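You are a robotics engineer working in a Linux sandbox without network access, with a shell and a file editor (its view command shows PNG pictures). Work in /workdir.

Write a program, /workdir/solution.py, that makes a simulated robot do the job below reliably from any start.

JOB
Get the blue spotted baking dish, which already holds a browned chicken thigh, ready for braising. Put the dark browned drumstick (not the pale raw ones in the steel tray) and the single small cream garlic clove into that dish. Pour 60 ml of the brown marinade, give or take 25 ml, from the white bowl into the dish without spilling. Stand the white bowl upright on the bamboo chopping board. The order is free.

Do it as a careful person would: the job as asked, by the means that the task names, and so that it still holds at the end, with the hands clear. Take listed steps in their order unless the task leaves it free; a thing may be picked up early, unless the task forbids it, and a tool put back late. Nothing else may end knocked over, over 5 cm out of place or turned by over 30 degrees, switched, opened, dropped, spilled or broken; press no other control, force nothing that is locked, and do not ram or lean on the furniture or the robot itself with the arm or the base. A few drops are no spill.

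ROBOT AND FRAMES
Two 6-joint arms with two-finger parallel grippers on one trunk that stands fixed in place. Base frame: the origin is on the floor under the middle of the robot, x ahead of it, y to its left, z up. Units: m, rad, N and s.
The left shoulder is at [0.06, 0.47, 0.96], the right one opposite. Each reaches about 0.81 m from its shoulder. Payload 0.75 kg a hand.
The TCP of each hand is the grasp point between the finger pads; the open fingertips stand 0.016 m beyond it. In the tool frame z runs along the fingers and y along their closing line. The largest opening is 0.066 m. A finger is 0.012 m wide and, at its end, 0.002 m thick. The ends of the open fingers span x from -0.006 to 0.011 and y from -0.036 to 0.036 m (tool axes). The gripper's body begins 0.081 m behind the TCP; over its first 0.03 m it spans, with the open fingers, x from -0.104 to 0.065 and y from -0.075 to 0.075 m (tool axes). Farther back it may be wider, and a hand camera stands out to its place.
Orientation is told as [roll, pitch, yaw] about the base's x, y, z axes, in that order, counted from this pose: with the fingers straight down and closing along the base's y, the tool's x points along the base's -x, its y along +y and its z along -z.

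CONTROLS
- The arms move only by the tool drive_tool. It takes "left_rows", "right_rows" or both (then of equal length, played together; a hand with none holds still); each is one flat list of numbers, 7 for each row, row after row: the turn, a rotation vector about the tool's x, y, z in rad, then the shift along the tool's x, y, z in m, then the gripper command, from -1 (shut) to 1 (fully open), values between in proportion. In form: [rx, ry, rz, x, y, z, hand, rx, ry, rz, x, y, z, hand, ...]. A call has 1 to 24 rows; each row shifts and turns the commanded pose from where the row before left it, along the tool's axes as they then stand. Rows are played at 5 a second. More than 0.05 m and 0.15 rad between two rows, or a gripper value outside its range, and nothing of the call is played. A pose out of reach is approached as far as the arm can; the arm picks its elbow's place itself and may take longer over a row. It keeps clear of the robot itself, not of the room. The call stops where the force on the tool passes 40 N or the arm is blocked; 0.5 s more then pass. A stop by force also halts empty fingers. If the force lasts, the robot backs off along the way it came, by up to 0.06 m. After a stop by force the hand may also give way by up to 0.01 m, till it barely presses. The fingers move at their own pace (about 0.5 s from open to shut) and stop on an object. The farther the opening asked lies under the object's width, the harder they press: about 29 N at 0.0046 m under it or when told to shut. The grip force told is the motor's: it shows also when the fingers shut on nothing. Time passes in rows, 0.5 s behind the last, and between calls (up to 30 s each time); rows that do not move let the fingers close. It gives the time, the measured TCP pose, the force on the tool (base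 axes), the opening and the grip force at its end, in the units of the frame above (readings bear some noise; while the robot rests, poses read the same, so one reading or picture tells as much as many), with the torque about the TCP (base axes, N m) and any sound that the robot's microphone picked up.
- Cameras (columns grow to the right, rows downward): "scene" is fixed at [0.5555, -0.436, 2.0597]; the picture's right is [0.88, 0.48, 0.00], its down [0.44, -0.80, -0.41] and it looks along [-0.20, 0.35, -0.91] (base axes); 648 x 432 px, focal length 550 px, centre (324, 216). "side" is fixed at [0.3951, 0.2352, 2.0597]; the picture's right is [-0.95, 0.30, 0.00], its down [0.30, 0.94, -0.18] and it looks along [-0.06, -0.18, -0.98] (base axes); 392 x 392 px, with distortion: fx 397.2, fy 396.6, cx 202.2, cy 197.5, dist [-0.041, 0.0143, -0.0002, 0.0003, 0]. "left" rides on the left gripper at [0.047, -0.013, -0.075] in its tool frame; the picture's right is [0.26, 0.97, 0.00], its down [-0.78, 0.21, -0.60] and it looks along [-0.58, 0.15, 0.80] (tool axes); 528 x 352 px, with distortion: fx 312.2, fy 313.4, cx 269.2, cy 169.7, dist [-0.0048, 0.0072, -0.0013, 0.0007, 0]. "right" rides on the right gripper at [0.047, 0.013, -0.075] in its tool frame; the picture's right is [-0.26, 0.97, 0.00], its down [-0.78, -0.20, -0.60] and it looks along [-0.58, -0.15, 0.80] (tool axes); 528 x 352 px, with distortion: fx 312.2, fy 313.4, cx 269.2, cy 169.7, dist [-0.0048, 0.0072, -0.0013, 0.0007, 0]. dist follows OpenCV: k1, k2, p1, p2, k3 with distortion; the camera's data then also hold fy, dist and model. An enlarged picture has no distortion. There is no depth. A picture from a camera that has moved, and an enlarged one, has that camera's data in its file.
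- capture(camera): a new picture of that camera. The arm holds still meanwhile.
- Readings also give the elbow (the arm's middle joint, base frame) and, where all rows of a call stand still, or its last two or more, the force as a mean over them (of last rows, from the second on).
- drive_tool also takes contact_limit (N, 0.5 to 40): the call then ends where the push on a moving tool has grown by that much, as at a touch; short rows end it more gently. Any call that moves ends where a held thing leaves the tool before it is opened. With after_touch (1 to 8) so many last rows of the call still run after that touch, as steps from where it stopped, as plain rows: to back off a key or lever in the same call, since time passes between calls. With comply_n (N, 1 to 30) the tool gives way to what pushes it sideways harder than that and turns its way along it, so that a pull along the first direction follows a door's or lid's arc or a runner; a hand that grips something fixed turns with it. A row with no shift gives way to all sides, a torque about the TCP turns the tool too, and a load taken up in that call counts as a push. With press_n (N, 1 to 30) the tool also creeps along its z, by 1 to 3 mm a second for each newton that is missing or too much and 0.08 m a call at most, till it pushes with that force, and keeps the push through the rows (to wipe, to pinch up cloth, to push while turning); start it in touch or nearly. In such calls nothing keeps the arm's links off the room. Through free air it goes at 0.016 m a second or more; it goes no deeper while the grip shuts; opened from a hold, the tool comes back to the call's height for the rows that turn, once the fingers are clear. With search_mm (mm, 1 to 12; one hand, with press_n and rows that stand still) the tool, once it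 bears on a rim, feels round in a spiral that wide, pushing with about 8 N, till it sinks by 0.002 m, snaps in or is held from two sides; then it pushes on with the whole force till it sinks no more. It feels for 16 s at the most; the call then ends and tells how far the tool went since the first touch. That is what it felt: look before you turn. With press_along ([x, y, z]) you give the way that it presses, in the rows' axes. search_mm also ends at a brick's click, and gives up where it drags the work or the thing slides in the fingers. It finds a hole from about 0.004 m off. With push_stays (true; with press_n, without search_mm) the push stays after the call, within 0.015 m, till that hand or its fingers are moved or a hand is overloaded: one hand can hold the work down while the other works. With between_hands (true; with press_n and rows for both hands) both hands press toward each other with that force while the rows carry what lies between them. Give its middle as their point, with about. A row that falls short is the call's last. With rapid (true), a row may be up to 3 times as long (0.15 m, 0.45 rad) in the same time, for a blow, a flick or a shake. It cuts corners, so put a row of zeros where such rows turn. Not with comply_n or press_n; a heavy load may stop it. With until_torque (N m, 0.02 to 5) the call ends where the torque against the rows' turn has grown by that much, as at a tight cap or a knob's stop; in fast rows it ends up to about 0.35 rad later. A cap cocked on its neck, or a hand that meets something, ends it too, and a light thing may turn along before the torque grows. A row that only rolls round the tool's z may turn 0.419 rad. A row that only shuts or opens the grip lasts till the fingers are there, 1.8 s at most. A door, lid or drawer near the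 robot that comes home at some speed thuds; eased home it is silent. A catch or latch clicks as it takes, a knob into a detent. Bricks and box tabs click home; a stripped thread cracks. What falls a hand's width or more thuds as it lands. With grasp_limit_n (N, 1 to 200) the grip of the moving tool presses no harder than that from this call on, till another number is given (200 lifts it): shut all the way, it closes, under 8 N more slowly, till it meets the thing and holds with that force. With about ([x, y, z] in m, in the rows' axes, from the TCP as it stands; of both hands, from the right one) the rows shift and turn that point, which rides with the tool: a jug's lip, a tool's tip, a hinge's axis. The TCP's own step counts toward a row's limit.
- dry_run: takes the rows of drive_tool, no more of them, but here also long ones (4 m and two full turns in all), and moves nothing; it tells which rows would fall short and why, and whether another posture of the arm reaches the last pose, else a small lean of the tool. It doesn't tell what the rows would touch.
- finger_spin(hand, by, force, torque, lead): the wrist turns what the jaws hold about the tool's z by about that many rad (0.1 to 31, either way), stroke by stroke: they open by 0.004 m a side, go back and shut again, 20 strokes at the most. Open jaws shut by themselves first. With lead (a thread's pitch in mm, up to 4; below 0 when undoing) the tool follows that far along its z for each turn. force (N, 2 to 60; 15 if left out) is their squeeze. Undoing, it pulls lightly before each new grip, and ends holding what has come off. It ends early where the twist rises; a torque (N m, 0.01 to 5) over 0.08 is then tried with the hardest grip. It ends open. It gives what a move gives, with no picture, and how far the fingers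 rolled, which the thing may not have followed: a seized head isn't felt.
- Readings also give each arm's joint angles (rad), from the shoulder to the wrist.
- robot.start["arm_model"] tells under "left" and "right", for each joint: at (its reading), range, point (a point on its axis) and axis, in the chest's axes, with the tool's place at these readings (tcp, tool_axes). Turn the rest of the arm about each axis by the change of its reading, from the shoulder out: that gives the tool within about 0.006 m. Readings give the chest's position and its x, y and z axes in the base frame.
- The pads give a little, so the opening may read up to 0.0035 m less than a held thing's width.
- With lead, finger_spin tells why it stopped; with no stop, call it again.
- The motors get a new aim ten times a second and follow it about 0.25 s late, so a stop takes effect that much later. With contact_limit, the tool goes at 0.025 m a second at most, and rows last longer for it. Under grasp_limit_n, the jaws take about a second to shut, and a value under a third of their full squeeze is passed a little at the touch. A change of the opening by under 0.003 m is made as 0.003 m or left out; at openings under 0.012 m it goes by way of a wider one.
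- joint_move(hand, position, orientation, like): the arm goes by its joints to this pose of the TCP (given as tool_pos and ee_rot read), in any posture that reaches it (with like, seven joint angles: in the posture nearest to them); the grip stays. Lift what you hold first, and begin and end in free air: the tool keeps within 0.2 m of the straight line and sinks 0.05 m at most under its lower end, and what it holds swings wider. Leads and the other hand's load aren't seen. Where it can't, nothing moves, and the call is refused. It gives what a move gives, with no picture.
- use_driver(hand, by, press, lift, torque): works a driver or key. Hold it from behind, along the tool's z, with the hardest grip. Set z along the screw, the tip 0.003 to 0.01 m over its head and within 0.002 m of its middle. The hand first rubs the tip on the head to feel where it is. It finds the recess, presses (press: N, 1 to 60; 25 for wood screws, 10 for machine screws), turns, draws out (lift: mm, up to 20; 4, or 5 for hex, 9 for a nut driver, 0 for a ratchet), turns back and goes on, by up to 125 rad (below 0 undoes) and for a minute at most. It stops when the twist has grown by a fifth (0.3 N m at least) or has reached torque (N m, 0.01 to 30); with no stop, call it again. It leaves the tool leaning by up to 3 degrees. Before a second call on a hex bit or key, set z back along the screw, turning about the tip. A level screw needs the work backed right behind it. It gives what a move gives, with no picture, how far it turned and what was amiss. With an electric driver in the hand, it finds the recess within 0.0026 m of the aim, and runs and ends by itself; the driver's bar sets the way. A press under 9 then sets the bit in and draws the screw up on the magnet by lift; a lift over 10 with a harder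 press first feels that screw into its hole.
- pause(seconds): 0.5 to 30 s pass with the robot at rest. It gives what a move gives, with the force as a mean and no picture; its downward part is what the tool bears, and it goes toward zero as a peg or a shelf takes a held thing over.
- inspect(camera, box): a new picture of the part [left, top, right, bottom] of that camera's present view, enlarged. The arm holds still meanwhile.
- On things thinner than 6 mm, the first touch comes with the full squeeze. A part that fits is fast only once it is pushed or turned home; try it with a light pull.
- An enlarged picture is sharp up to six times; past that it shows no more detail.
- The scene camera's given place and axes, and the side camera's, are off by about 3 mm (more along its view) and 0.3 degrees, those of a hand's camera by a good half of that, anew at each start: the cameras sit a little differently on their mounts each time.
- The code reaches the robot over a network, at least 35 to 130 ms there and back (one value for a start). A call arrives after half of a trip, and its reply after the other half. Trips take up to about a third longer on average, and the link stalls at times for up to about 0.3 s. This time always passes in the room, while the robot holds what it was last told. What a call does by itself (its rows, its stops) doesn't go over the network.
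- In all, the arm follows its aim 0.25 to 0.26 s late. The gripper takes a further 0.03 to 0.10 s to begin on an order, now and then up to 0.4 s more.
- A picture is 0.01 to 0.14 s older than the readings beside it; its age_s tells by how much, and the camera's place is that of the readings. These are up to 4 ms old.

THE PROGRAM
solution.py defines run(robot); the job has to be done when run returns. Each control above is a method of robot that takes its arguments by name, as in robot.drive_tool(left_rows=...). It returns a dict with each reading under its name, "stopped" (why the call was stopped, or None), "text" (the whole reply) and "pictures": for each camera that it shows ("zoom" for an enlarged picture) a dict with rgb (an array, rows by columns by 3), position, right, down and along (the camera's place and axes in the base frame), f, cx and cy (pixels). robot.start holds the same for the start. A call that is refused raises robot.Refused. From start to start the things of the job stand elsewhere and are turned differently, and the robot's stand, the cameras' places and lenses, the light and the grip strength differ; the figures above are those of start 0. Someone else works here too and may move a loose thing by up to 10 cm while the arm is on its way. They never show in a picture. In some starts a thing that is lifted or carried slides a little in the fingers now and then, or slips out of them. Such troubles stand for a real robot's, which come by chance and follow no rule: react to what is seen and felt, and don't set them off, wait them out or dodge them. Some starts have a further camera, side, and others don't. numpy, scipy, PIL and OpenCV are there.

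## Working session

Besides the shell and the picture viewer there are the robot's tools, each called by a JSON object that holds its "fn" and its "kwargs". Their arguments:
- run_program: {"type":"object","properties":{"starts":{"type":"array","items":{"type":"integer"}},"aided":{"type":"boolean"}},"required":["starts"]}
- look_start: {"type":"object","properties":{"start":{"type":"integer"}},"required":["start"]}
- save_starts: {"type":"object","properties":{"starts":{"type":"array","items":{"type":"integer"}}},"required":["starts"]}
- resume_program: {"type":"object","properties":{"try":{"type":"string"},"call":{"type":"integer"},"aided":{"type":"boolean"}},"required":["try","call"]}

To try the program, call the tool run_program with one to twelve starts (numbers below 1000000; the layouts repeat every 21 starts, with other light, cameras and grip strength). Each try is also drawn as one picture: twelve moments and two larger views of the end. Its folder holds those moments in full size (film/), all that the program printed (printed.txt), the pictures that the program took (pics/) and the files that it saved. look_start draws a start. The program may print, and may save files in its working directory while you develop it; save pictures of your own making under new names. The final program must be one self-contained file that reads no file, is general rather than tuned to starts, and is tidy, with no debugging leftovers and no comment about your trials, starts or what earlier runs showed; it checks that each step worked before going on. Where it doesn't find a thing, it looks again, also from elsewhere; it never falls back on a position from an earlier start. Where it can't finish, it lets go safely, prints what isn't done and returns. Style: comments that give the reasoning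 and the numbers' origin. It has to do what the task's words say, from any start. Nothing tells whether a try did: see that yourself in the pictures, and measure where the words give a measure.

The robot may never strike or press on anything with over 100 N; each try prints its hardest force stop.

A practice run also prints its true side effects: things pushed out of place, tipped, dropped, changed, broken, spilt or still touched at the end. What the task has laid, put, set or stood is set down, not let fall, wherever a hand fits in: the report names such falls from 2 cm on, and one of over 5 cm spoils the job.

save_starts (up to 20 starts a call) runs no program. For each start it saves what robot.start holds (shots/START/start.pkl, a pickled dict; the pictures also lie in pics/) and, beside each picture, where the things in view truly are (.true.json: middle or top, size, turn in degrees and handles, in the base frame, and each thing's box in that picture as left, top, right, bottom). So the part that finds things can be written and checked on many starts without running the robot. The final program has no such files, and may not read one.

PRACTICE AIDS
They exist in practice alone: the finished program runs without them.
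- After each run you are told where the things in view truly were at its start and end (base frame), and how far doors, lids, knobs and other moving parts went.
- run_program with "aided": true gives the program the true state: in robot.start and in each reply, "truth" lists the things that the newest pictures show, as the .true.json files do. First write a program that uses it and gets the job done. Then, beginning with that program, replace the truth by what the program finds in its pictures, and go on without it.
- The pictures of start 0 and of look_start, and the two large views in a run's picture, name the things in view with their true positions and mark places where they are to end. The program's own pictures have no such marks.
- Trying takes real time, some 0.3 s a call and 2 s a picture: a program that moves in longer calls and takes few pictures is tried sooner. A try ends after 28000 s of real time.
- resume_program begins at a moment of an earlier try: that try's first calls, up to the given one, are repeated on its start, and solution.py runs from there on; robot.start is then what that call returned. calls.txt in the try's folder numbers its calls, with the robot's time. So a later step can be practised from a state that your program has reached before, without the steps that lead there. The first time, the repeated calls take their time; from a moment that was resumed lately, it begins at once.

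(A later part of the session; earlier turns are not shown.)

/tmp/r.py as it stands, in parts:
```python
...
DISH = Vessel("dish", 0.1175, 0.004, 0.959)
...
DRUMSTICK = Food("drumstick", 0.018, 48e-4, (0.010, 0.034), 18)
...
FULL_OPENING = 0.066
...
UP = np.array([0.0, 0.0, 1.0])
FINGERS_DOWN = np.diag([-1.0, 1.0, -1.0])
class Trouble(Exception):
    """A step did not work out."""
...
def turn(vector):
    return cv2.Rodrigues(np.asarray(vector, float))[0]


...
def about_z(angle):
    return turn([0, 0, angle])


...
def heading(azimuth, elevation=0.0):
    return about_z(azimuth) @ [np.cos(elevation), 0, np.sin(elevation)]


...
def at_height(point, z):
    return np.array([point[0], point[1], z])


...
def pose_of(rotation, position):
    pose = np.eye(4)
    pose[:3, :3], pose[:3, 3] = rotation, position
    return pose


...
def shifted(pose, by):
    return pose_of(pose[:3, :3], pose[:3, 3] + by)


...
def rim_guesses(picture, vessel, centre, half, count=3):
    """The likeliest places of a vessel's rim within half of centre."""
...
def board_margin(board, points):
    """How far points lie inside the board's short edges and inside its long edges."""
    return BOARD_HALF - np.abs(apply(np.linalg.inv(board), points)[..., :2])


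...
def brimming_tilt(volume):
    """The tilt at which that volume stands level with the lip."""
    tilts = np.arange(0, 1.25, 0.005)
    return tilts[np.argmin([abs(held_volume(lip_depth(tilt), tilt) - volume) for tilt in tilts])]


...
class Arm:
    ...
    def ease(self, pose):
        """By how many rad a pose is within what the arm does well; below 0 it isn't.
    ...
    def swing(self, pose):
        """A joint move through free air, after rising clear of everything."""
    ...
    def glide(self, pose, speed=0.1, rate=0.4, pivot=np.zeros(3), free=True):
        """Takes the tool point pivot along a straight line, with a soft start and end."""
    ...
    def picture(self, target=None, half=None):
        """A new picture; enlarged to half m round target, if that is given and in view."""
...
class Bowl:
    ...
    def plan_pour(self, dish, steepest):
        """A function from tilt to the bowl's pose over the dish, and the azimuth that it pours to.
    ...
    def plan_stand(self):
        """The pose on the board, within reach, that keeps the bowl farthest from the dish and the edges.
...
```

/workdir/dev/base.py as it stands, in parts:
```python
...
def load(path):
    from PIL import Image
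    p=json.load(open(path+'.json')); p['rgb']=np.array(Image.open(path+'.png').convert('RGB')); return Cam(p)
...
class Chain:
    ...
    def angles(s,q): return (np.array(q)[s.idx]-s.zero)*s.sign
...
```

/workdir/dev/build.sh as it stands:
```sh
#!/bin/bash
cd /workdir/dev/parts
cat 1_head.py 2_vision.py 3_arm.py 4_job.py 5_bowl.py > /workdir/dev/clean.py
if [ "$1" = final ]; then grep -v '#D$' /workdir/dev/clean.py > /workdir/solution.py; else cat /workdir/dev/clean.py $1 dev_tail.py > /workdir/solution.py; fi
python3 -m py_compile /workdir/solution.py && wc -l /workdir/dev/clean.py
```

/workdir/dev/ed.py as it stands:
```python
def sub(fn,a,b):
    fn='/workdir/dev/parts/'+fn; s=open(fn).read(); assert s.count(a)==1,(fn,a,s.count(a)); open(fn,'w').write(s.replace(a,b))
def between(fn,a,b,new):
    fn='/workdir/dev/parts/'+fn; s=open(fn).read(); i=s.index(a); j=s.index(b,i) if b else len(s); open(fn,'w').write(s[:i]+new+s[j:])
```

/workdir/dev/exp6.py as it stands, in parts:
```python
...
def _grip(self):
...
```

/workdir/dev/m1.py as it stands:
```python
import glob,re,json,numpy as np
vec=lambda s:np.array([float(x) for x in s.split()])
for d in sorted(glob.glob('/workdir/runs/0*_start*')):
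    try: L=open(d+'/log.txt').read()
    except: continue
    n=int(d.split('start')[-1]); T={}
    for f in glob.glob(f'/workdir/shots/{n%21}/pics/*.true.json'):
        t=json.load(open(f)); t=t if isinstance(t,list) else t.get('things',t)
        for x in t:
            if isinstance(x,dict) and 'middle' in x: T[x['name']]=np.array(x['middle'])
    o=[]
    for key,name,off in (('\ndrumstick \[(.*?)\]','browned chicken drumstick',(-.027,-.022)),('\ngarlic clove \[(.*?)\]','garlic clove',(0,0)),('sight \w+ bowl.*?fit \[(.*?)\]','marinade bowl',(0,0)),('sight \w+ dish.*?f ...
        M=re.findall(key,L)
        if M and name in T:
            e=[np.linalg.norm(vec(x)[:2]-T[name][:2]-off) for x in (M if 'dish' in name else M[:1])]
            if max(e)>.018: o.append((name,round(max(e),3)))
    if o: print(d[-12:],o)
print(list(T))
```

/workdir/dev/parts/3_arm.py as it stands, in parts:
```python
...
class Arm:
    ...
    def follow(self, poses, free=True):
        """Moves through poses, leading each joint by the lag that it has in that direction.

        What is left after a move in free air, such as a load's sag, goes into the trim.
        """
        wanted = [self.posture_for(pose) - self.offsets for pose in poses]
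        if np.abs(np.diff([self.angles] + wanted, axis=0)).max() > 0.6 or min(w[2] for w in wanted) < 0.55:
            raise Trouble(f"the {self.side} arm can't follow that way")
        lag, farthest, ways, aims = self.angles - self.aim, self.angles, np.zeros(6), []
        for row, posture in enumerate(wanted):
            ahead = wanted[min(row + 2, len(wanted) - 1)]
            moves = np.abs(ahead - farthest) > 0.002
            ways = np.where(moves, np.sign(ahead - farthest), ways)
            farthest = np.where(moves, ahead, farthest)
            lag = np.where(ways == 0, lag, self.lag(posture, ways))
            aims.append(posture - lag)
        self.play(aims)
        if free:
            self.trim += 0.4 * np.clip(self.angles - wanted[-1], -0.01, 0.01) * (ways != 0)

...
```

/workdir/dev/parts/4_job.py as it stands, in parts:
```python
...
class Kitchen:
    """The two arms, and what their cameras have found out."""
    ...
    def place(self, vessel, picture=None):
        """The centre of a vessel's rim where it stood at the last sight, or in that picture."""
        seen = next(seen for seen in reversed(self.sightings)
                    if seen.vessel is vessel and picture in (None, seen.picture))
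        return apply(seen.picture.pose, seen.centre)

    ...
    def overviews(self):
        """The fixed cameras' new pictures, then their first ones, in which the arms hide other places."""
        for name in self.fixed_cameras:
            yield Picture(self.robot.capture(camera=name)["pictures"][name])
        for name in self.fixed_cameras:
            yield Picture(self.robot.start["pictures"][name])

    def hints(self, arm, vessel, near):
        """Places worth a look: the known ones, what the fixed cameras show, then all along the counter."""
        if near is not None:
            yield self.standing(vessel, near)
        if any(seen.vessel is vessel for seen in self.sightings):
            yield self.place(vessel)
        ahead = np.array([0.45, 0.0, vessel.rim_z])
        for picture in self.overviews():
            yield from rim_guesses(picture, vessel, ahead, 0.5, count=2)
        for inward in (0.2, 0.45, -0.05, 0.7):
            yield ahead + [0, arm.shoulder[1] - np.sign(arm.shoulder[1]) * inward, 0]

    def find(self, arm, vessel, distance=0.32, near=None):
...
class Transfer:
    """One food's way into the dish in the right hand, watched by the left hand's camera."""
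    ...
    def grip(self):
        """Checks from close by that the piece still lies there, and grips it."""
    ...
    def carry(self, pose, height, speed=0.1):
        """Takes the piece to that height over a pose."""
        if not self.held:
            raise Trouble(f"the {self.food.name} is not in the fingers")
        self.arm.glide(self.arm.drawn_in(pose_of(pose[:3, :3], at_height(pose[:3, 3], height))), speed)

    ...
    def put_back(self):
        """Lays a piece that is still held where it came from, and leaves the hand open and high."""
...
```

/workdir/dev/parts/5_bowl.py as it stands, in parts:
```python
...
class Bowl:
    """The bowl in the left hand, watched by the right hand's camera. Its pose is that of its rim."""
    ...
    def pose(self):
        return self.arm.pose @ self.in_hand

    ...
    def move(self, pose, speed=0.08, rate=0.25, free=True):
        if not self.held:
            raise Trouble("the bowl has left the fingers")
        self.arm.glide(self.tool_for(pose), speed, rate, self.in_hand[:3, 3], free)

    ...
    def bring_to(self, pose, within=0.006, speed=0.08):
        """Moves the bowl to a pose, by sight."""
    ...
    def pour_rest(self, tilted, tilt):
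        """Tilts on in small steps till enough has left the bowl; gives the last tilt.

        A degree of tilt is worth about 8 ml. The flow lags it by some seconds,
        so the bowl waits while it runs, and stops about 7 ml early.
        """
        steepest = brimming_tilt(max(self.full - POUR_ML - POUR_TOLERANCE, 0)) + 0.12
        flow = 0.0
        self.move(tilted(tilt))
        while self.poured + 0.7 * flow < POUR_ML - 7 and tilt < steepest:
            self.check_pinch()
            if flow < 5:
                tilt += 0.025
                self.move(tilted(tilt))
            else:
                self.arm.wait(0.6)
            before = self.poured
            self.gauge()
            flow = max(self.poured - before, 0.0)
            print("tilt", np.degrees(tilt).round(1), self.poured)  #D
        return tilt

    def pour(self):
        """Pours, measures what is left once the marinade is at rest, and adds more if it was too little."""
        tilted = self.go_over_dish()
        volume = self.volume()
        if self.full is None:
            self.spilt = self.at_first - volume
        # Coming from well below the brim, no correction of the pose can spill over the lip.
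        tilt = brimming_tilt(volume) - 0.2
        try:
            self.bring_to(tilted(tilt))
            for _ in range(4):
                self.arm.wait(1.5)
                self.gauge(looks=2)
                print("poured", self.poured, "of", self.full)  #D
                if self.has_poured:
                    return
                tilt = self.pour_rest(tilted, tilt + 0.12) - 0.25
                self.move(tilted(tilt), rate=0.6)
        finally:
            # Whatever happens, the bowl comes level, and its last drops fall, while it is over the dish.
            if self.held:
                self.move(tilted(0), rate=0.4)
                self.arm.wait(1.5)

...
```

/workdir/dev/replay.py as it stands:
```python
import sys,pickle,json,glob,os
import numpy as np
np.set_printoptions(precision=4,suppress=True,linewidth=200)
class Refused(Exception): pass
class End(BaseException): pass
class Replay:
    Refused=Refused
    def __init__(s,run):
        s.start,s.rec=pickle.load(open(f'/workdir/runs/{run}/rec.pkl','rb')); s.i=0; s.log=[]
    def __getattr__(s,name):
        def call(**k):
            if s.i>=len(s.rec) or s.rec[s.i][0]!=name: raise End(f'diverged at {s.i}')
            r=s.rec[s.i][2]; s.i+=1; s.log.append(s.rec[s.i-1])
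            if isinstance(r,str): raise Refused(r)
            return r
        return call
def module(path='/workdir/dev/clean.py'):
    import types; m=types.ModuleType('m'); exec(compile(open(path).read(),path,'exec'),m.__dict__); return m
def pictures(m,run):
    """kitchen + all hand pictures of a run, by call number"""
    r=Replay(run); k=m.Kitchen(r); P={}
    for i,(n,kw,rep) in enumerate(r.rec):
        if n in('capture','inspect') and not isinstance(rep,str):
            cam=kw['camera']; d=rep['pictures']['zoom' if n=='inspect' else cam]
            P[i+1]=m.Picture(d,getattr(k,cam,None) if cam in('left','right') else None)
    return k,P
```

```bash
cd /workdir/dev; sed -i "s/'middle' in x: T\[x\['name'\]\]=np.array(x\['middle'\])/'centre' in x: T[x['name']]=np.array(x['centre'])/" m1.py; python3 m1.py 2>/dev/null
```

```text
s/009_start8 [('browned chicken drumstick', np.float64(0.057)), ('spotted baking dish', np.float64(0.049))]
s/010_start0 [('browned chicken drumstick', np.float64(0.055)), ('spotted baking dish', np.float64(0.117))]
s/010_start4 [('browned chicken drumstick', np.float64(0.054))]
s/011_start0 [('marinade bowl', np.float64(0.02))]
/011_start10 [('marinade bowl', np.float64(0.023))]
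s/011_start8 [('marinade bowl', np.float64(0.024))]
s/012_start0 [('marinade bowl', np.float64(0.019))]
s/012_start8 [('marinade bowl', np.float64(0.027))]
/014_start18 [('spotted baking dish', np.float64(0.021))]
s/016_start0 [('browned chicken drumstick', np.float64(0.07))]
s/016_start4 [('browned chicken drumstick', np.float64(0.063))]
017_start100 [('browned chicken drumstick', np.float64(0.061))]
017_start101 [('browned chicken drumstick', np.float64(0.068))]
017_start102 [('browned chicken drumstick', np.float64(0.068)), ('spotted baking dish', np.float64(0.019))]
017_start103 [('browned chicken drumstick', np.float64(0.074))]
017_start104 [('browned chicken drumstick', np.float64(0.064)), ('marinade bowl', np.float64(0.281)), ('spotted baking dish', np.float64(0.019))]
017_start106 [('browned chicken drumstick', np.float64(0.07)), ('spotted baking dish', np.float64(0.019))]
018_start107 [('browned chicken drumstick', np.float64(0.062))]
018_start108 [('browned chicken drumstick', np.float64(0.067))]
018_start109 [('browned chicken drumstick', np.float64(0.061))]
018_start110 [('browned chicken drumstick', np.float64(0.061))]
018_start111 [('browned chicken drumstick', np.float64(0.061))]
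018_start112 [('browned chicken drumstick', np.float64(0.067)), ('spotted baking dish', np.float64(0.018))]
018_start113 [('browned chicken drumstick', np.float64(0.064))]
018_start114 [('browned chicken drumstick', np.float64(0.065))]
019_start109 [('browned chicken drumstick', np.float64(0.061))]
020_start109 [('browned chicken drumstick', np.float64(0.061))]
021_start100 [('browned chicken drumstick', np.float64(0.063))]
021_start101 [('browned chicken drumstick', np.float64(0.068))]
021_start108 [('browned chicken drumstick', np.float64(0.066))]
021_start109 [('browned chicken drumstick', np.float64(0.062))]
021_start113 [('browned chicken drumstick', np.float64(0.064))]
021_start114 [('browned chicken drumstick', np.float64(0.065))]
023_start102 [('spotted baking dish', np.float64(0.018))]
023_start104 [('spotted baking dish', np.float64(0.019))]
['browned chicken drumstick', 'spotted baking dish', 'garlic clove', 'marinade bowl', 'kitchen scale tare button', 'browned chicken thigh', 'mug', 'kitchen scale', 'rice cup', 'bamboo chopping board']
```

```bash
cd /workdir/dev; cat > e31.py <<'E'
from ed import *
sub('5_bowl.py','''        flow = 0.0
        self.move(tilted(tilt))
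''','''        flow = 0.0
''')
sub('5_bowl.py','''        # Coming from well below the brim, no correction of the pose can spill over the lip.
        tilt = brimming_tilt(volume) - 0.2
        try:
            self.bring_to(tilted(tilt))
''','''        tilt = brimming_tilt(volume) - 0.08
        try:
            # Coming from well below the brim, no correction of the pose can spill over the lip.
            self.bring_to(tilted(tilt - 0.15))
            self.move(tilted(tilt))
''')
sub('5_bowl.py','self.pour_rest(tilted, tilt + 0.12) - 0.25','self.pour_rest(tilted, tilt) - 0.2')
sub('4_job.py','''        for picture in self.overviews():
            yield from rim_guesses(picture, vessel, ahead, 0.5, count=2)
''','''        for picture in self.overviews():
            # The bowl is told by its marinade, which shows only from 45 degrees up or more.
            if vessel is DISH or picture.pose[2, 2] < -0.7:
                yield from rim_guesses(picture, vessel, ahead, 0.5, count=2)
''')
E
python3 e31.py
cat > parts/exp8.py <<'E'

# experiment: injected troubles
_init = Kitchen.__init__
def _init2(self, robot):
    _init(self, robot); self.fixed_cameras = ["scene"]
    global MODE
    MODE = 0 if robot.start["pictures"]["scene"]["position"][1] < -0.8 else 1; print("MODE", MODE, robot.start["pictures"]["scene"]["position"])
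Kitchen.__init__ = _init2
DONE = set()
def once(k):
    if k in DONE: return False
    DONE.add(k); print("INJECT", k); return True
def drag(kitchen, arm, az, by):
    back = arm.pose; dish = kitchen.place(DISH)
    opts = [pose_of(about_z(az + s) @ FINGERS_DOWN, at_height(dish + 0.114 * heading(az), 0.958)) for s in (np.pi / 2, -np.pi / 2)]
    p = max(opts, key=arm.ease)
    arm.swing(shifted(p, 0.15 * UP)); arm.grip(0.03); arm.glide(p); arm.grip(0)
    arm.glide(shifted(p, by), speed=0.04, free=False); arm.grip(0.03); arm.glide(shifted(arm.pose, 0.1 * UP)); arm.grip(FULL_OPENING); arm.swing(back)
_lift = Transfer.lift
def lift(self):
    if (self.food is DRUMSTICK) == (MODE == 1) and once("drop " + self.food.name):
        s = self.arm.pose; self.carry(s, s[2, 3] + 0.04, speed=0.04); self.arm.glide(shifted(self.arm.pose, [-0.01, -0.03, 0])); self.arm.grip(0.05); self.arm.grip(0)
    _lift(self)
    if self.food is DRUMSTICK and MODE == 0 and once("drag"):
        drag(self.kitchen, self.kitchen.left, 2.6, np.array([0.06, -0.04, 0]))
Transfer.lift = lift
_take = Bowl.take
def take(self):
    _take(self)
    if MODE == 0 and once("bowl moved"):
        old, n = self.origin, len(self.kitchen.sightings)
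        self.origin = shifted(old, [-0.05, 0.08, 0]); self.put_back(); self.last_seen = old[:3, 3]; self.origin = old
        raise Trouble("injected")
    if MODE == 1 and once("regrip"):
        raise Trouble("injected slide")
    if MODE == 1 and once("drag 2"):
        drag(self.kitchen, self.eye, -2.9, np.array([0.02, -0.07, 0]))
Bowl.take = take
E
./build.sh exp8.py; python3 - <<'E'
import pickle
for s in (119,118,120,115,116,117): 
    import glob; d=glob.glob(f'/workdir/runs/024_start{s}')[0]; print(s,pickle.load(open(d+'/rec.pkl','rb'))[0]['pictures']['scene']['position'])
E
```

```text
1606 /workdir/dev/clean.py
119 [ 0.3747 -0.8119  1.3498]
118 [ 0.8991 -0.6767  1.3656]
120 [1.0603 0.73   1.2859]
115 [ 0.6067 -0.8109  1.3805]
116 [1.0685 0.6904 1.3068]
117 [0.9016 0.7626 1.4744]
```

{"fn": "run_program", "kwargs": {"starts": [119,120,115,117]}}

```text
start 119: the program ran to its end; ended at 184 s after 118 calls; force stops 0; side effects: none; picture: runs/027_start119/film.png
truly, at the start (base frame, m): browned chicken drumstick middle [0.58, -0.241, 0.94], turned -90.0 degrees; spotted baking dish middle [0.45, -0.05, 0.939], turned -105.0 degrees; garlic clove middle [0.42, -0.25, 0.924], turned -90.0 degrees; marinade bowl middle [0.486, 0.337, 0.934], turned -84.0 degrees; chopping board top [0.51, -0.08, 0.918], turned -90.0 degrees; browned chicken thigh middle [0.434, -0.01, 0.946], turned -90.0 degrees; bamboo chopping board middle [0.515, -0.081, 0.914], turned -92.0 degrees; rice cup middle [0.4, -0.51, 0.926], turned -90.0 degrees
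truly, at the end (base frame, m): browned chicken drumstick middle [0.468, -0.075, 0.947], turned -86.0 degrees; spotted baking dish middle [0.45, -0.05, 0.939], turned -105.0 degrees; garlic clove middle [0.383, -0.081, 0.931], turned -122.0 degrees; marinade bowl middle [0.486, 0.337, 0.934], turned -84.0 degrees; chopping board top [0.51, -0.08, 0.918], turned -90.0 degrees; browned chicken thigh middle [0.434, -0.01, 0.946], turned -90.0 degrees; rice cup middle [0.4, -0.51, 0.926], turned -90.0 degrees; bamboo chopping board middle [0.515, -0.081, 0.914], turned -91.0 degrees; kitchen scale middle [0.47, -0.69, 0.909], turned -90.0 degrees; kitchen scale tare button middle [0.384, -0.745, 0.919], slid to -0.0 (shut 0.0, open 0.002); top drawer middle [0.555, 0.177, 0.78], slid to 0.0 (shut 0.0, open 0.475); marinated chicken thigh middle [0.659, 0.269, 0.919]; tin lid middle [0.762, 0.048, 0.966], turned -90.0 degrees; hibiscus tea box middle [0.755, -0.017, 0.942], turned -92.0 degrees; peppermint tea box middle [0.751, -0.074, 0.964], turned -92.0 degrees
truly, parts that move: oven temperature dial turns from 0 (shut) to 260 (open) degrees: 0 at the start, 0 to 0 on the way, 0 at the end; hob four zone key slides from 0 (shut) to 2 (open) mm: -0 at the start, -0 to -0 on the way, -0 at the end; hob three zone key slides from 0 (shut) to 2 (open) mm: -0 at the start, -0 to -0 on the way, -0 at the end; top drawer slides from 0 (shut) to 475 (open) mm: 0 at the start, 0 to 0 on the way, 0 at the end; kitchen scale tare button slides from 0 (shut) to 2 (open) mm: -0 at the start, -0 to -0 on the way, -0 at the end

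start 120: the program ran to its end; ended at 321 s after 271 calls; force stops 0; side effects: none; picture: runs/027_start120/film.png
truly, at the start (base frame, m): browned chicken drumstick middle [0.58, -0.191, 0.94], turned -90.0 degrees; spotted baking dish middle [0.45, 0.0, 0.939], turned -105.0 degrees; garlic clove middle [0.42, -0.2, 0.924], turned -90.0 degrees; marinade bowl middle [0.414, 0.412, 0.934], turned 76.0 degrees; chopping board top [0.51, -0.03, 0.918], turned -90.0 degrees; kitchen scale tare button middle [0.384, -0.695, 0.919], slid to -0.0 (shut 0.0, open 0.002); browned chicken thigh middle [0.434, 0.039, 0.946], turned -90.0 degrees; mug middle [0.42, -0.83, 0.947], turned -60.0 degrees; kitchen scale middle [0.47, -0.64, 0.909], turned -90.0 degrees; rice cup middle [0.4, -0.46, 0.926], turned -90.0 degrees; bamboo chopping board middle [0.515, -0.032, 0.914], turned -92.0 degrees; mug middle [0.43, -0.96, 0.947], turned -150.0 degrees
truly, at the end (base frame, m): browned chicken drumstick middle [0.47, -0.023, 0.947], turned -87.0 degrees; spotted baking dish middle [0.45, 0.0, 0.939], turned -105.0 degrees; garlic clove middle [0.39, -0.019, 0.93], turned 66.0 degrees; marinade bowl middle [0.616, 0.12, 0.952], turned 126.0 degrees; chopping board top [0.51, -0.03, 0.918], turned -90.0 degrees; rice cup middle [0.4, -0.46, 0.926], turned -90.0 degrees; kitchen scale tare button middle [0.384, -0.695, 0.919], slid to -0.0 (shut 0.0, open 0.002); kitchen scale middle [0.47, -0.64, 0.909], turned -90.0 degrees; oven temperature dial middle [0.293, 0.552, 0.806], turned to 0.0 degrees (shut 0.0, open 260.0); mug middle [0.42, -0.83, 0.947], turned -60.0 degrees; hob four zone key middle [0.629, 0.59, 0.906], slid to -0.0 (shut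 0.0, open 0.002); hob three zone key middle [0.629, 0.63, 0.906], slid to -0.0 (shut 0.0, open 0.002)
truly, parts that move: kitchen scale tare button slides from 0 (shut) to 2 (open) mm: -0 at the start, -0 to -0 on the way, -0 at the end; oven temperature dial turns from 0 (shut) to 260 (open) degrees: 0 at the start, 0 to 0 on the way, 0 at the end; hob four zone key slides from 0 (shut) to 2 (open) mm: -0 at the start, -0 to -0 on the way, -0 at the end; hob three zone key slides from 0 (shut) to 2 (open) mm: -0 at the start, -0 to -0 on the way, -0 at the end; top drawer slides from 0 (shut) to 475 (open) mm: 0 at the start, 0 to 0 on the way, 0 at the end; crockery cupboard door turns from 0 (shut) to 94 (open) degrees: 0 at the start, 0 to 0 on the way, 0 at the end; hob two zone key slides from 0 (shut) to 2 (open) mm: -0 at the start, -0 to -0 on the way, -0 at the end; hob one zone key slides from 0 (shut) to 2 (open) mm: -0 at the start, -0 to -0 on the way, -0 at the end

start 115: the program ran to its end; ended at 171 s after 116 calls; force stops 0; side effects: none; picture: runs/027_start115/film.png
truly, at the start (base frame, m): browned chicken drumstick middle [0.53, -0.291, 0.94], turned -90.0 degrees; spotted baking dish middle [0.4, -0.1, 0.939], turned -105.0 degrees; garlic clove middle [0.37, -0.3, 0.924], turned -90.0 degrees; marinade bowl middle [0.419, 0.292, 0.934], turned 41.0 degrees; chopping board top [0.46, -0.13, 0.918], turned -90.0 degrees; browned chicken thigh middle [0.384, -0.061, 0.946], turned -90.0 degrees; bamboo chopping board middle [0.465, -0.132, 0.914], turned -92.0 degrees; oven temperature dial middle [0.243, 0.452, 0.806], turned to 0.0 degrees (shut 0.0, open 260.0); hob four zone key middle [0.579, 0.49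, 0.906], slid to -0.0 (shut 0.0, open 0.002); hob three zone key middle [0.579, 0.53, 0.906], slid to -0.0 (shut 0.0, open 0.002); hob two zone key middle [0.579, 0.57, 0.906], slid to -0.0 (shut 0.0, open 0.002); hob one zone key middle [0.579, 0.61, 0.906], slid to -0.0 (shut 0.0, open 0.002); rice cup middle [0.35, -0.56, 0.926], turned -90.0 degrees; hob plus key middle [0.579, 0.67, 0.906], slid to -0.0 (shut 0.0, open 0.002); hob minus key middle [0.579, 0.71, 0.906], slid to -0.0 (shut 0.0, open 0.002)
truly, at the end (base frame, m): browned chicken drumstick middle [0.425, -0.128, 0.947], turned -82.0 degrees; spotted baking dish middle [0.4, -0.1, 0.939], turned -105.0 degrees; garlic clove middle [0.342, -0.137, 0.931], turned -101.0 degrees; marinade bowl middle [0.419, 0.292, 0.934], turned 41.0 degrees; chopping board top [0.46, -0.13, 0.918], turned -90.0 degrees; browned chicken thigh middle [0.384, -0.061, 0.946], turned -90.0 degrees; rice cup middle [0.35, -0.56, 0.926], turned -90.0 degrees; bamboo chopping board middle [0.465, -0.132, 0.914], turned -92.0 degrees; kitchen scale middle [0.42, -0.74, 0.909], turned -90.0 degrees; top drawer middle [0.505, 0.127, 0.78], slid to 0.0 (shut 0.0, open 0.475); kitchen scale tare button middle [0.334, -0.795, 0.919], slid to -0.0 (shut 0.0, open 0.002); marinated chicken thigh middle [0.609, 0.219, 0.919]; tin lid middle [0.712, -0.002, 0.966], turned -90.0 degrees; lime middle [0.637, -0.633, 0.93], turned -92.0 degrees
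truly, parts that move: oven temperature dial turns from 0 (shut) to 260 (open) degrees: 0 at the start, 0 to 0 on the way, 0 at the end; hob four zone key slides from 0 (shut) to 2 (open) mm: -0 at the start, -0 to -0 on the way, -0 at the end; hob three zone key slides from 0 (shut) to 2 (open) mm: -0 at the start, -0 to -0 on the way, -0 at the end; hob two zone key slides from 0 (shut) to 2 (open) mm: -0 at the start, -0 to -0 on the way, -0 at the end; hob one zone key slides from 0 (shut) to 2 (open) mm: -0 at the start, -0 to -0 on the way, -0 at the end; hob plus key slides from 0 (shut) to 2 (open) mm: -0 at the start, -0 to -0 on the way, -0 at the end; hob minus key slides from 0 (shut) to 2 (open) mm: -0 at the start, -0 to -0 on the way, -0 at the end; top drawer slides from 0 (shut) to 475 (open) mm: 0 at the start, 0 to 0 on the way, 0 at the end

start 117: the program ran to its end; ended at 336 s after 277 calls; force stops 0; side effects: none; picture: runs/027_start117/film.png
truly, at the start (base frame, m): browned chicken drumstick middle [0.58, -0.241, 0.94], turned -90.0 degrees; spotted baking dish middle [0.45, -0.05, 0.939], turned -105.0 degrees; garlic clove middle [0.42, -0.25, 0.924], turned -90.0 degrees; marinade bowl middle [0.456, 0.375, 0.934], turned -125.0 degrees; chopping board top [0.51, -0.08, 0.918], turned -90.0 degrees; browned chicken thigh middle [0.434, -0.011, 0.946], turned -90.0 degrees; kitchen scale tare button middle [0.384, -0.745, 0.919], slid to -0.0 (shut 0.0, open 0.002); rice cup middle [0.4, -0.51, 0.926], turned -90.0 degrees; kitchen scale middle [0.47, -0.69, 0.909], turned -90.0 degrees; mug middle [0.42, -0.88, 0.947], turned -60.0 degrees; bamboo chopping board middle [0.515, -0.082, 0.914], turned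 -92.0 degrees; mug middle [0.43, -1.01, 0.947], turned -150.0 degrees
truly, at the end (base frame, m): browned chicken drumstick middle [0.47, -0.074, 0.947], turned -88.0 degrees; spotted baking dish middle [0.45, -0.05, 0.939], turned -105.0 degrees; garlic clove middle [0.378, -0.06, 0.931], turned -84.0 degrees; marinade bowl middle [0.614, 0.068, 0.952], turned -81.0 degrees; chopping board top [0.51, -0.08, 0.918], turned -90.0 degrees; rice cup middle [0.4, -0.51, 0.926], turned -90.0 degrees; oven temperature dial middle [0.293, 0.502, 0.806], turned to 0.0 degrees (shut 0.0, open 260.0); kitchen scale middle [0.47, -0.69, 0.909], turned -90.0 degrees; kitchen scale tare button middle [0.384, -0.745, 0.919], slid to -0.0 (shut 0.0, open 0.002); hob four zone key middle [0.629, 0.54, 0.906], slid to -0.0 (shut 0.0, open 0.002)
truly, parts that move: kitchen scale tare button slides from 0 (shut) to 2 (open) mm: -0 at the start, -0 to -0 on the way, -0 at the end; oven temperature dial turns from 0 (shut) to 260 (open) degrees: 0 at the start, 0 to 0 on the way, 0 at the end; hob four zone key slides from 0 (shut) to 2 (open) mm: -0 at the start, -0 to -0 on the way, -0 at the end; hob three zone key slides from 0 (shut) to 2 (open) mm: -0 at the start, -0 to -0 on the way, -0 at the end; hob two zone key slides from 0 (shut) to 2 (open) mm: -0 at the start, -0 to -0 on the way, -0 at the end; top drawer slides from 0 (shut) to 475 (open) mm: 0 at the start, 0 to 0 on the way, 0 at the end; crockery cupboard door turns from 0 (shut) to 94 (open) degrees: 0 at the start, 0 to 0 on the way, 0 at the end; second drawer slides from 0 (shut) to 475 (open) mm: 0 at the start, 0 to 0 on the way, 0 at the end
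```

```bash
cd /workdir; for s in 119 115 120 117; do echo == $s; grep -v '^   #\|^tilt\|^at \|^close\|^put \|^pour plan' runs/027_start$s/log.txt | cut -c1-150 | head -42; done
```

```text
== 119
MODE 0 [ 0.3747 -0.8119  1.3498]
board [ 0.0701 -0.031  -0.0415] 1.54 [ 0.454  -0.0498  0.9595]
drumstick [ 0.5554 -0.2638  0.936 ] [ 0.8901  0.4557 -0.    ] take [ 0.39  0.77  0.96  0.01  1.27 -0.09] put [-0.008  -0.056  -0.0173] [ 0.77  0.75  0
width 0.018
INJECT drag
the left arm can't follow that way
drumstick [ 0.5537 -0.2602  0.936 ] [ 0.874  0.486 -0.   ] take [ 0.4   0.77  0.97  0.02  1.27 -0.12] put [-0.008  -0.056  -0.0191] [ 0.77  0.75  0.97
width 0.018
garlic clove [ 0.4238 -0.2469  0.9245] [0.0229 0.9997 0.    ] take [ 0.55  0.49  1.41 -0.    1.24 -1.  ] put [-0.064  -0.028  -0.0185] [ 0.87  0.78  0
width 0.0126
INJECT drop garlic clove
the garlic clove is not in the fingers
garlic clove [ 0.4174 -0.2773  0.9245] [0.0645 0.9979 0.    ] take [ 0.49  0.42  1.51 -0.    1.21 -1.01] put [-0.064  -0.028  -0.0182] [ 0.87  0.78  0
width 0.0122
the left arm can't follow that way
the left arm can't follow that way
the left arm can't follow that way
the left arm can't follow that way
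the left arm can't follow that way
the left arm can't follow that way
Not done: the bowl is not seen standing on the board; 0 ml of marinade were poured instead of 60
calls 118 time 183.8 cpu 8.531276925999999
== 115
MODE 0 [ 0.6067 -0.8109  1.3805]
board [ 0.0681 -0.0297 -0.0407] 1.54 [ 0.403  -0.1018  0.9587]
drumstick [ 0.5056 -0.3145  0.936 ] [ 0.8829  0.4695 -0.    ] take [ 0.34  0.63  1.18 -0.    1.32 -0.15] put [-0.012  -0.056  -0.0176] [0.76 0.57 1.25
width 0.018
INJECT drag
the left arm can't follow that way
drumstick [ 0.5041 -0.3137  0.936 ] [ 0.8521  0.5234 -0.    ] take [ 0.34  0.63  1.19 -0.    1.32 -0.21] put [ 0.    -0.056 -0.019] [0.74 0.6  1.2  0.
width 0.018
garlic clove [ 0.3737 -0.2969  0.9245] [0.0218 0.9998 0.    ] take [ 0.5   0.28  1.71 -0.    1.15 -1.04] put [-0.06  -0.04  -0.018] [ 0.86  0.5   1.36
width 0.0125
INJECT drop garlic clove
the garlic clove is not in the fingers
garlic clove [ 0.3651 -0.3299  0.9245] [0.0322 0.9995 0.    ] take [ 0.43  0.21  1.8  -0.    1.14 -1.11] put [-0.06   -0.036  -0.0183] [ 0.86  0.51  1
width 0.012
the left arm can't follow that way
the left arm can't follow that way
the left arm can't follow that way
the left arm can't follow that way
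the left arm can't follow that way
the left arm can't follow that way
Not done: the bowl is not seen standing on the board; 0 ml of marinade were poured instead of 60
calls 116 time 170.9 cpu 8.480404596000001
== 120
MODE 1 [1.0603 0.73   1.2859]
board [ 0.0669 -0.032  -0.042 ] 1.54 [ 0.45   -0.0006  0.96  ]
drumstick [ 0.5524 -0.2143  0.936 ] [ 0.896  0.444 -0.   ] take [ 0.48  0.74  1.04 -0.01  1.09  0.02] put [-0.004  -0.056  -0.0175] [ 0.86  0.79  0.91
width 0.0179
INJECT drop drumstick
the drumstick is not in the fingers
drumstick [ 0.5402 -0.2404  0.936 ] [ 0.8835  0.4684 -0.    ] take [ 0.44  0.66  1.17  0.01  1.03 -0.05] put [-0.004  -0.056  -0.0174] [ 0.86  0.79  0
width 0.0184
dish moved [ 0.0011 -0.0001  0.    ] width 0.0181
garlic clove [ 0.419  -0.1972  0.9245] [0.0322 0.9995 0.    ] take [ 0.57  0.49  1.43  0.19  1.11 -1.04] put [-0.064  -0.032  -0.0179] [ 0.9   0.77  0
width 0.0123
dish moved [0.0007 0.0002 0.    ] width 0.012
   REFUSED joint_move it found no way there; nothing moved
INJECT regrip
injected slide
   REFUSED joint_move it found no way there; nothing moved
INJECT drag 2
the right arm can't follow that way
   bowl not seen
   bowl not seen
   REFUSED joint_move it found no way there; nothing moved
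poured 0.0 of 138.99924976410452
poured 55.95098700338326 of 138.99924976410452
stand [0.1632 0.1218 0.026 ] 0.014190086888194259 0.6388145494079637 [-0.6192  0.7137  1.2057  0.6558  0.6263 -1.9447]
Done, with 56 ml of marinade.
calls 271 time 321.2 cpu 22.414224683
== 117
MODE 1 [0.9016 0.7626 1.4744]
board [ 0.0663 -0.0268 -0.0409] 1.55 [ 0.4461 -0.0536  0.9589]
drumstick [ 0.5473 -0.2676  0.936 ] [ 0.8812  0.4728 -0.    ] take [ 0.39  0.79  0.93  0.01  1.36 -0.1 ] put [-0.004  -0.056  -0.0179] [ 0.77  0.78  0
width 0.018
INJECT drop drumstick
the drumstick is not in the fingers
drumstick [ 0.529  -0.3003  0.936 ] [ 0.8537  0.5208 -0.    ] take [ 0.34  0.68  1.11  0.01  1.28 -0.21] put [-0.004 -0.056 -0.018] [ 0.77  0.78  0.91
width 0.018
dish moved [ 0.0031 -0.0011  0.    ] width 0.0177
garlic clove [ 0.4133 -0.2491  0.9245] [0.0004 1.     0.    ] take [ 0.53  0.43  1.5   0.07  1.18 -1.06] put [-0.072  -0.008  -0.0175] [ 0.9   0.75  0
width 0.0125
dish moved [0.001  0.0006 0.    ] width 0.0125
   REFUSED joint_move it found no way there; nothing moved
   REFUSED joint_move it found no way there; nothing moved
INJECT regrip
injected slide
   REFUSED joint_move it found no way there; nothing moved
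   REFUSED joint_move it found no way there; nothing moved
   REFUSED joint_move it found no way there; nothing moved
INJECT drag 2
the right arm can't follow that way
   bowl not seen
   bowl not seen
   REFUSED joint_move it found no way there; nothing moved
   REFUSED joint_move it found no way there; nothing moved
   REFUSED joint_move it found no way there; nothing moved
poured 0.0 of 139.3477497046502
poured 58.487281940277555 of 139.3477497046502
stand [0.1664 0.1232 0.0269] 0.016999999999999675 0.4725569578980104 [-0.6507  0.7885  1.099   0.6131  0.5701 -1.7706]
Done, with 58 ml of marinade.
calls 277 time 336.4 cpu 22.207813037
```

```bash
cd /workdir/dev; cat > q1.py <<'E'
from replay import *
m=module()
for run in ('027_start119','027_start120'):
    r=Replay(run); k=m.Kitchen(r); side='left' if '119' in run else 'right'; a=getattr(k,side); last=None
    print(a.limits.T)
    for i,(n,kw,rep) in enumerate(r.rec):
        if isinstance(rep,str) or side+'_ee_rot' not in rep: continue
        a.take(rep)
        if (last is None or abs(a.angles-last).max()>.05) and (i<50 if side=='left' else 165<i<200): print(i+1,n,a.angles.round(2),np.round(rep[side+'_joint angles'],2),a.pose[:3,3].round(3),round(a.ease(a.pose),2)); last=a.angles
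E
python3 q1.py
```

```text
[[-3.0545 -1.6199 -0.1599 -3.0535 -1.8334 -3.0549]
 [ 3.0541  1.417   2.9119  3.0552  2.1983  3.0537]]
1 joint_move [-0.   -0.15  1.39  0.    1.9  -0.  ] [ 0.   -0.34  0.    1.58 -0.    1.9  -0.  ] [0.3  0.47 1.16] 0.18
12 joint_move [-0.6   0.33  0.93 -0.87  1.64 -0.86] [0.6  0.13 0.   1.13 0.87 1.64 0.86] [0.313 0.111 1.214] 0.08
33 joint_move [-1.    0.99  0.04  0.01  2.13  1.08] [ 1.    0.77  0.    0.27 -0.01  2.11 -1.08] [0.338 0.043 1.086] -0.81
[[-3.0545 -1.6197 -0.1608 -3.0537 -1.8329 -3.0535]
 [ 3.0542  1.4172  2.911   3.0549  2.1988  3.0552]]
167 joint_move [1.01 0.95 0.06 0.01 2.11 2.32] [1.01 0.74 0.   0.29 0.01 2.09 2.32] [ 0.329 -0.041  1.099] -0.79
171 drive_tool [1.01 0.98 0.   0.   2.15 2.32] [1.01 0.75 0.   0.26 0.   2.12 2.32] [ 0.329 -0.042  1.098] -0.85
178 joint_move [-0.   -0.15  1.38  0.01  1.89 -0.02] [-0.   -0.35  0.    1.58  0.01  1.89 -0.02] [ 0.301 -0.468  1.163] 0.19
185 joint_move [0.51 0.14 1.19 0.68 1.25 0.56] [ 0.51 -0.06  0.    1.39  0.69  1.26  0.56] [ 0.376 -0.157  1.208] 0.34
186 joint_move [1.02 0.42 0.99 1.35 0.61 1.15] [1.02 0.23 0.   1.19 1.36 0.61 1.15] [0.27  0.09  1.285] 0.14
200 joint_move [0.37 0.3  1.07 1.26 1.46 1.13] [0.37 0.1  0.   1.26 1.26 1.46 1.12] [ 0.38  -0.143  1.259] 0.22
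```

```bash
cd /workdir/dev; cat > e32.py <<'E'
from ed import *
sub('3_arm.py','''        if np.abs(np.diff([self.angles] + wanted, axis=0)).max() > 0.6 or min(w[2] for w in wanted) < 0.55:
''','''        # No joint may jump, and an elbow that is nearly straight may only bend.
        if (np.abs(np.diff([self.angles] + wanted, axis=0)).max() > 0.6
                or min(posture[2] for posture in wanted) < min(0.55, self.angles[2] - 0.05)):
''')
E
python3 e32.py; ./build.sh; cat > t30.py <<'E'
from replay import *
m=module(); m.print=lambda *a,**k:None
r=Replay('024_start119'); k=m.Kitchen(r); b=m.Bowl(k)
b.in_hand=b.in_hand@m.pose_of(m.turn([0.19,-0.05,0]),[-.002,.002,-.012])
for dx,dy in ((.45,0),(.45,-.05),(.45,-.1),(.4,-.05),(.4,-.1)):
    k.board=m.pose_of(m.about_z(1.54),[dx+.067,dy-.031,.918]); o=[]
    for d in (0.05,0.1):
        s=''
        for az in np.arange(12)*np.pi/6:
            dish=np.array([dx,dy,.959])+d*m.heading(az); k.place=lambda v,p=None:dish
            if m.board_margin(k.board,dish).min()<.09: s+='-'; continue
            c='.'
            try: b.plan_stand()
            except m.Trouble: c='S'
            try: b.plan_pour(dish,1.1)
            except m.Trouble: c='P' if c=='.' else 'B'
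            s+=c
        o.append(s)
    print(dx,dy,o)
E
python3 t30.py
```

```text
1608 /workdir/dev/clean.py
0.45 0 ['...S.---....', '....-----...']
0.45 -0.05 ['..S..---....', '.SSS-----.PP']
0.45 -0.1 ['.....---....', 'PSSS-----PPP']
0.4 -0.05 ['..SS.---....', '..SS-----...']
0.4 -0.1 ['.....---....', '.SSS-----PPP']
```

```bash
cd /workdir/dev; python3 - <<'E'
s=open('parts/exp8.py').read()
a=s.index('_lift = '); b=s.index('_take = ')
s=s[:a]+'''_grip = Transfer.grip
def grip(self):
    if self.food is DRUMSTICK and MODE == 0 and once("drag"):
        drag(self.kitchen, self.arm, -2.7, np.array([0.06, 0.04, 0]))
    _grip(self)
Transfer.grip = grip
'''+s[b:]
s=s.replace('''    if MODE == 1 and once("regrip"):
        raise Trouble("injected slide")
''','').replace('-2.9, np.array([0.02, -0.07, 0])','-2.7, np.array([0.03, -0.07, 0])')
open('parts/exp8.py','w').write(s)
E
./build.sh exp8.py
```

```text
1608 /workdir/dev/clean.py
```

{"fn": "run_program", "kwargs": {"starts": [115,118]}}

```text
start 115: the program ran to its end; ended at 427 s after 340 calls; force stops 0; side effects: dish was pushed out of place; picture: runs/028_start115/film.png
truly, at the start (base frame, m): browned chicken drumstick middle [0.53, -0.291, 0.94], turned -90.0 degrees; spotted baking dish middle [0.4, -0.1, 0.939], turned -105.0 degrees; garlic clove middle [0.37, -0.3, 0.924], turned -90.0 degrees; marinade bowl middle [0.419, 0.292, 0.934], turned 41.0 degrees; chopping board top [0.46, -0.13, 0.918], turned -90.0 degrees; browned chicken thigh middle [0.384, -0.061, 0.946], turned -90.0 degrees; bamboo chopping board middle [0.465, -0.132, 0.914], turned -92.0 degrees; oven temperature dial middle [0.243, 0.452, 0.806], turned to 0.0 degrees (shut 0.0, open 260.0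); hob four zone key middle [0.579, 0.49, 0.906], slid to -0.0 (shut 0.0, open 0.002); hob three zone key middle [0.579, 0.53, 0.906], slid to -0.0 (shut 0.0, open 0.002); hob two zone key middle [0.579, 0.57, 0.906], slid to -0.0 (shut 0.0, open 0.002); hob one zone key middle [0.579, 0.61, 0.906], slid to -0.0 (shut 0.0, open 0.002); rice cup middle [0.35, -0.56, 0.926], turned -90.0 degrees; hob plus key middle [0.579, 0.67, 0.906], slid to -0.0 (shut 0.0, open 0.002); hob minus key middle [0.579, 0.71, 0.906], slid to -0.0 (shut 0.0, open 0.002)
truly, at the end (base frame, m): browned chicken drumstick middle [0.48, -0.082, 0.947], turned -88.0 degrees; spotted baking dish middle [0.456, -0.052, 0.939], turned -102.0 degrees; garlic clove middle [0.397, -0.092, 0.931], turned -105.0 degrees; marinade bowl middle [0.398, 0.397, 0.934], turned 52.0 degrees; chopping board top [0.46, -0.13, 0.918], turned -90.0 degrees; rice cup middle [0.35, -0.56, 0.926], turned -90.0 degrees; oven temperature dial middle [0.243, 0.452, 0.806], turned to 0.0 degrees (shut 0.0, open 260.0); kitchen scale middle [0.42, -0.74, 0.909], turned -90.0 degrees; kitchen scale tare button middle [0.334, -0.795, 0.919], slid to -0.0 (shut 0.0, open 0.002); lime middle [0.637, -0.633, 0.93], turned -92.0 degrees
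truly, parts that move: oven temperature dial turns from 0 (shut) to 260 (open) degrees: 0 at the start, 0 to 0 on the way, 0 at the end; hob four zone key slides from 0 (shut) to 2 (open) mm: -0 at the start, -0 to -0 on the way, -0 at the end; hob three zone key slides from 0 (shut) to 2 (open) mm: -0 at the start, -0 to -0 on the way, -0 at the end; hob two zone key slides from 0 (shut) to 2 (open) mm: -0 at the start, -0 to -0 on the way, -0 at the end; hob one zone key slides from 0 (shut) to 2 (open) mm: -0 at the start, -0 to -0 on the way, -0 at the end; hob plus key slides from 0 (shut) to 2 (open) mm: -0 at the start, -0 to -0 on the way, -0 at the end; hob minus key slides from 0 (shut) to 2 (open) mm: -0 at the start, -0 to -0 on the way, -0 at the end; kitchen scale tare button slides from 0 (shut) to 2 (open) mm: -0 at the start, -0 to -0 on the way, -0 at the end

start 118: the program ran to its end; ended at 203 s after 172 calls; force stops 0; side effects: none; picture: runs/028_start118/film.png
truly, at the start (base frame, m): browned chicken drumstick middle [0.53, -0.291, 0.94], turned -90.0 degrees; spotted baking dish middle [0.4, -0.1, 0.939], turned -105.0 degrees; garlic clove middle [0.37, -0.3, 0.924], turned -90.0 degrees; marinade bowl middle [0.373, 0.232, 0.934], turned 164.0 degrees; chopping board top [0.46, -0.13, 0.918], turned -90.0 degrees; browned chicken thigh middle [0.384, -0.061, 0.946], turned -90.0 degrees; bamboo chopping board middle [0.465, -0.132, 0.914], turned -92.0 degrees; rice cup middle [0.35, -0.56, 0.926], turned -90.0 degrees; oven temperature dial middle [0.243, 0.452, 0.806], turned to 0.0 degrees (shut 0.0, open 260.0); hob four zone key middle [0.579, 0.49, 0.906], slid to -0.0 (shut 0.0, open 0.002);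 hob three zone key middle [0.579, 0.53, 0.906], slid to -0.0 (shut 0.0, open 0.002); hob two zone key middle [0.579, 0.57, 0.906], slid to -0.0 (shut 0.0, open 0.002); hob one zone key middle [0.579, 0.61, 0.906], slid to -0.0 (shut 0.0, open 0.002); hob plus key middle [0.579, 0.67, 0.906], slid to -0.0 (shut 0.0, open 0.002)
truly, at the end (base frame, m): browned chicken drumstick middle [0.434, -0.165, 0.947], turned -71.0 degrees; spotted baking dish middle [0.414, -0.141, 0.939], turned -92.0 degrees; garlic clove middle [0.357, -0.185, 0.931], turned -94.0 degrees; marinade bowl middle [0.556, 0.015, 0.952], turned -138.0 degrees; chopping board top [0.46, -0.13, 0.918], turned -90.0 degrees; rice cup middle [0.35, -0.56, 0.926], turned -90.0 degrees; oven temperature dial middle [0.243, 0.452, 0.806], turned to 0.0 degrees (shut 0.0, open 260.0); kitchen scale middle [0.42, -0.74, 0.909], turned -90.0 degrees; kitchen scale tare button middle [0.334, -0.795, 0.919], slid to -0.0 (shut 0.0, open 0.002); browned chicken thigh middle [0.389, -0.106, 0.946], turned -77.0 degrees; lime middle [0.637, -0.633, 0.93], turned -92.0 degrees
truly, parts that move: oven temperature dial turns from 0 (shut) to 260 (open) degrees: 0 at the start, 0 to 0 on the way, 0 at the end; hob four zone key slides from 0 (shut) to 2 (open) mm: -0 at the start, -0 to -0 on the way, -0 at the end; hob three zone key slides from 0 (shut) to 2 (open) mm: -0 at the start, -0 to -0 on the way, -0 at the end; hob two zone key slides from 0 (shut) to 2 (open) mm: -0 at the start, -0 to -0 on the way, -0 at the end; hob one zone key slides from 0 (shut) to 2 (open) mm: -0 at the start, -0 to -0 on the way, -0 at the end; hob plus key slides from 0 (shut) to 2 (open) mm: -0 at the start, -0 to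 -0 on the way, -0 at the end; hob minus key slides from 0 (shut) to 2 (open) mm: -0 at the start, -0 to -0 on the way, -0 at the end; top drawer slides from 0 (shut) to 475 (open) mm: 0 at the start, 0 to 0 on the way, 0 at the end
```

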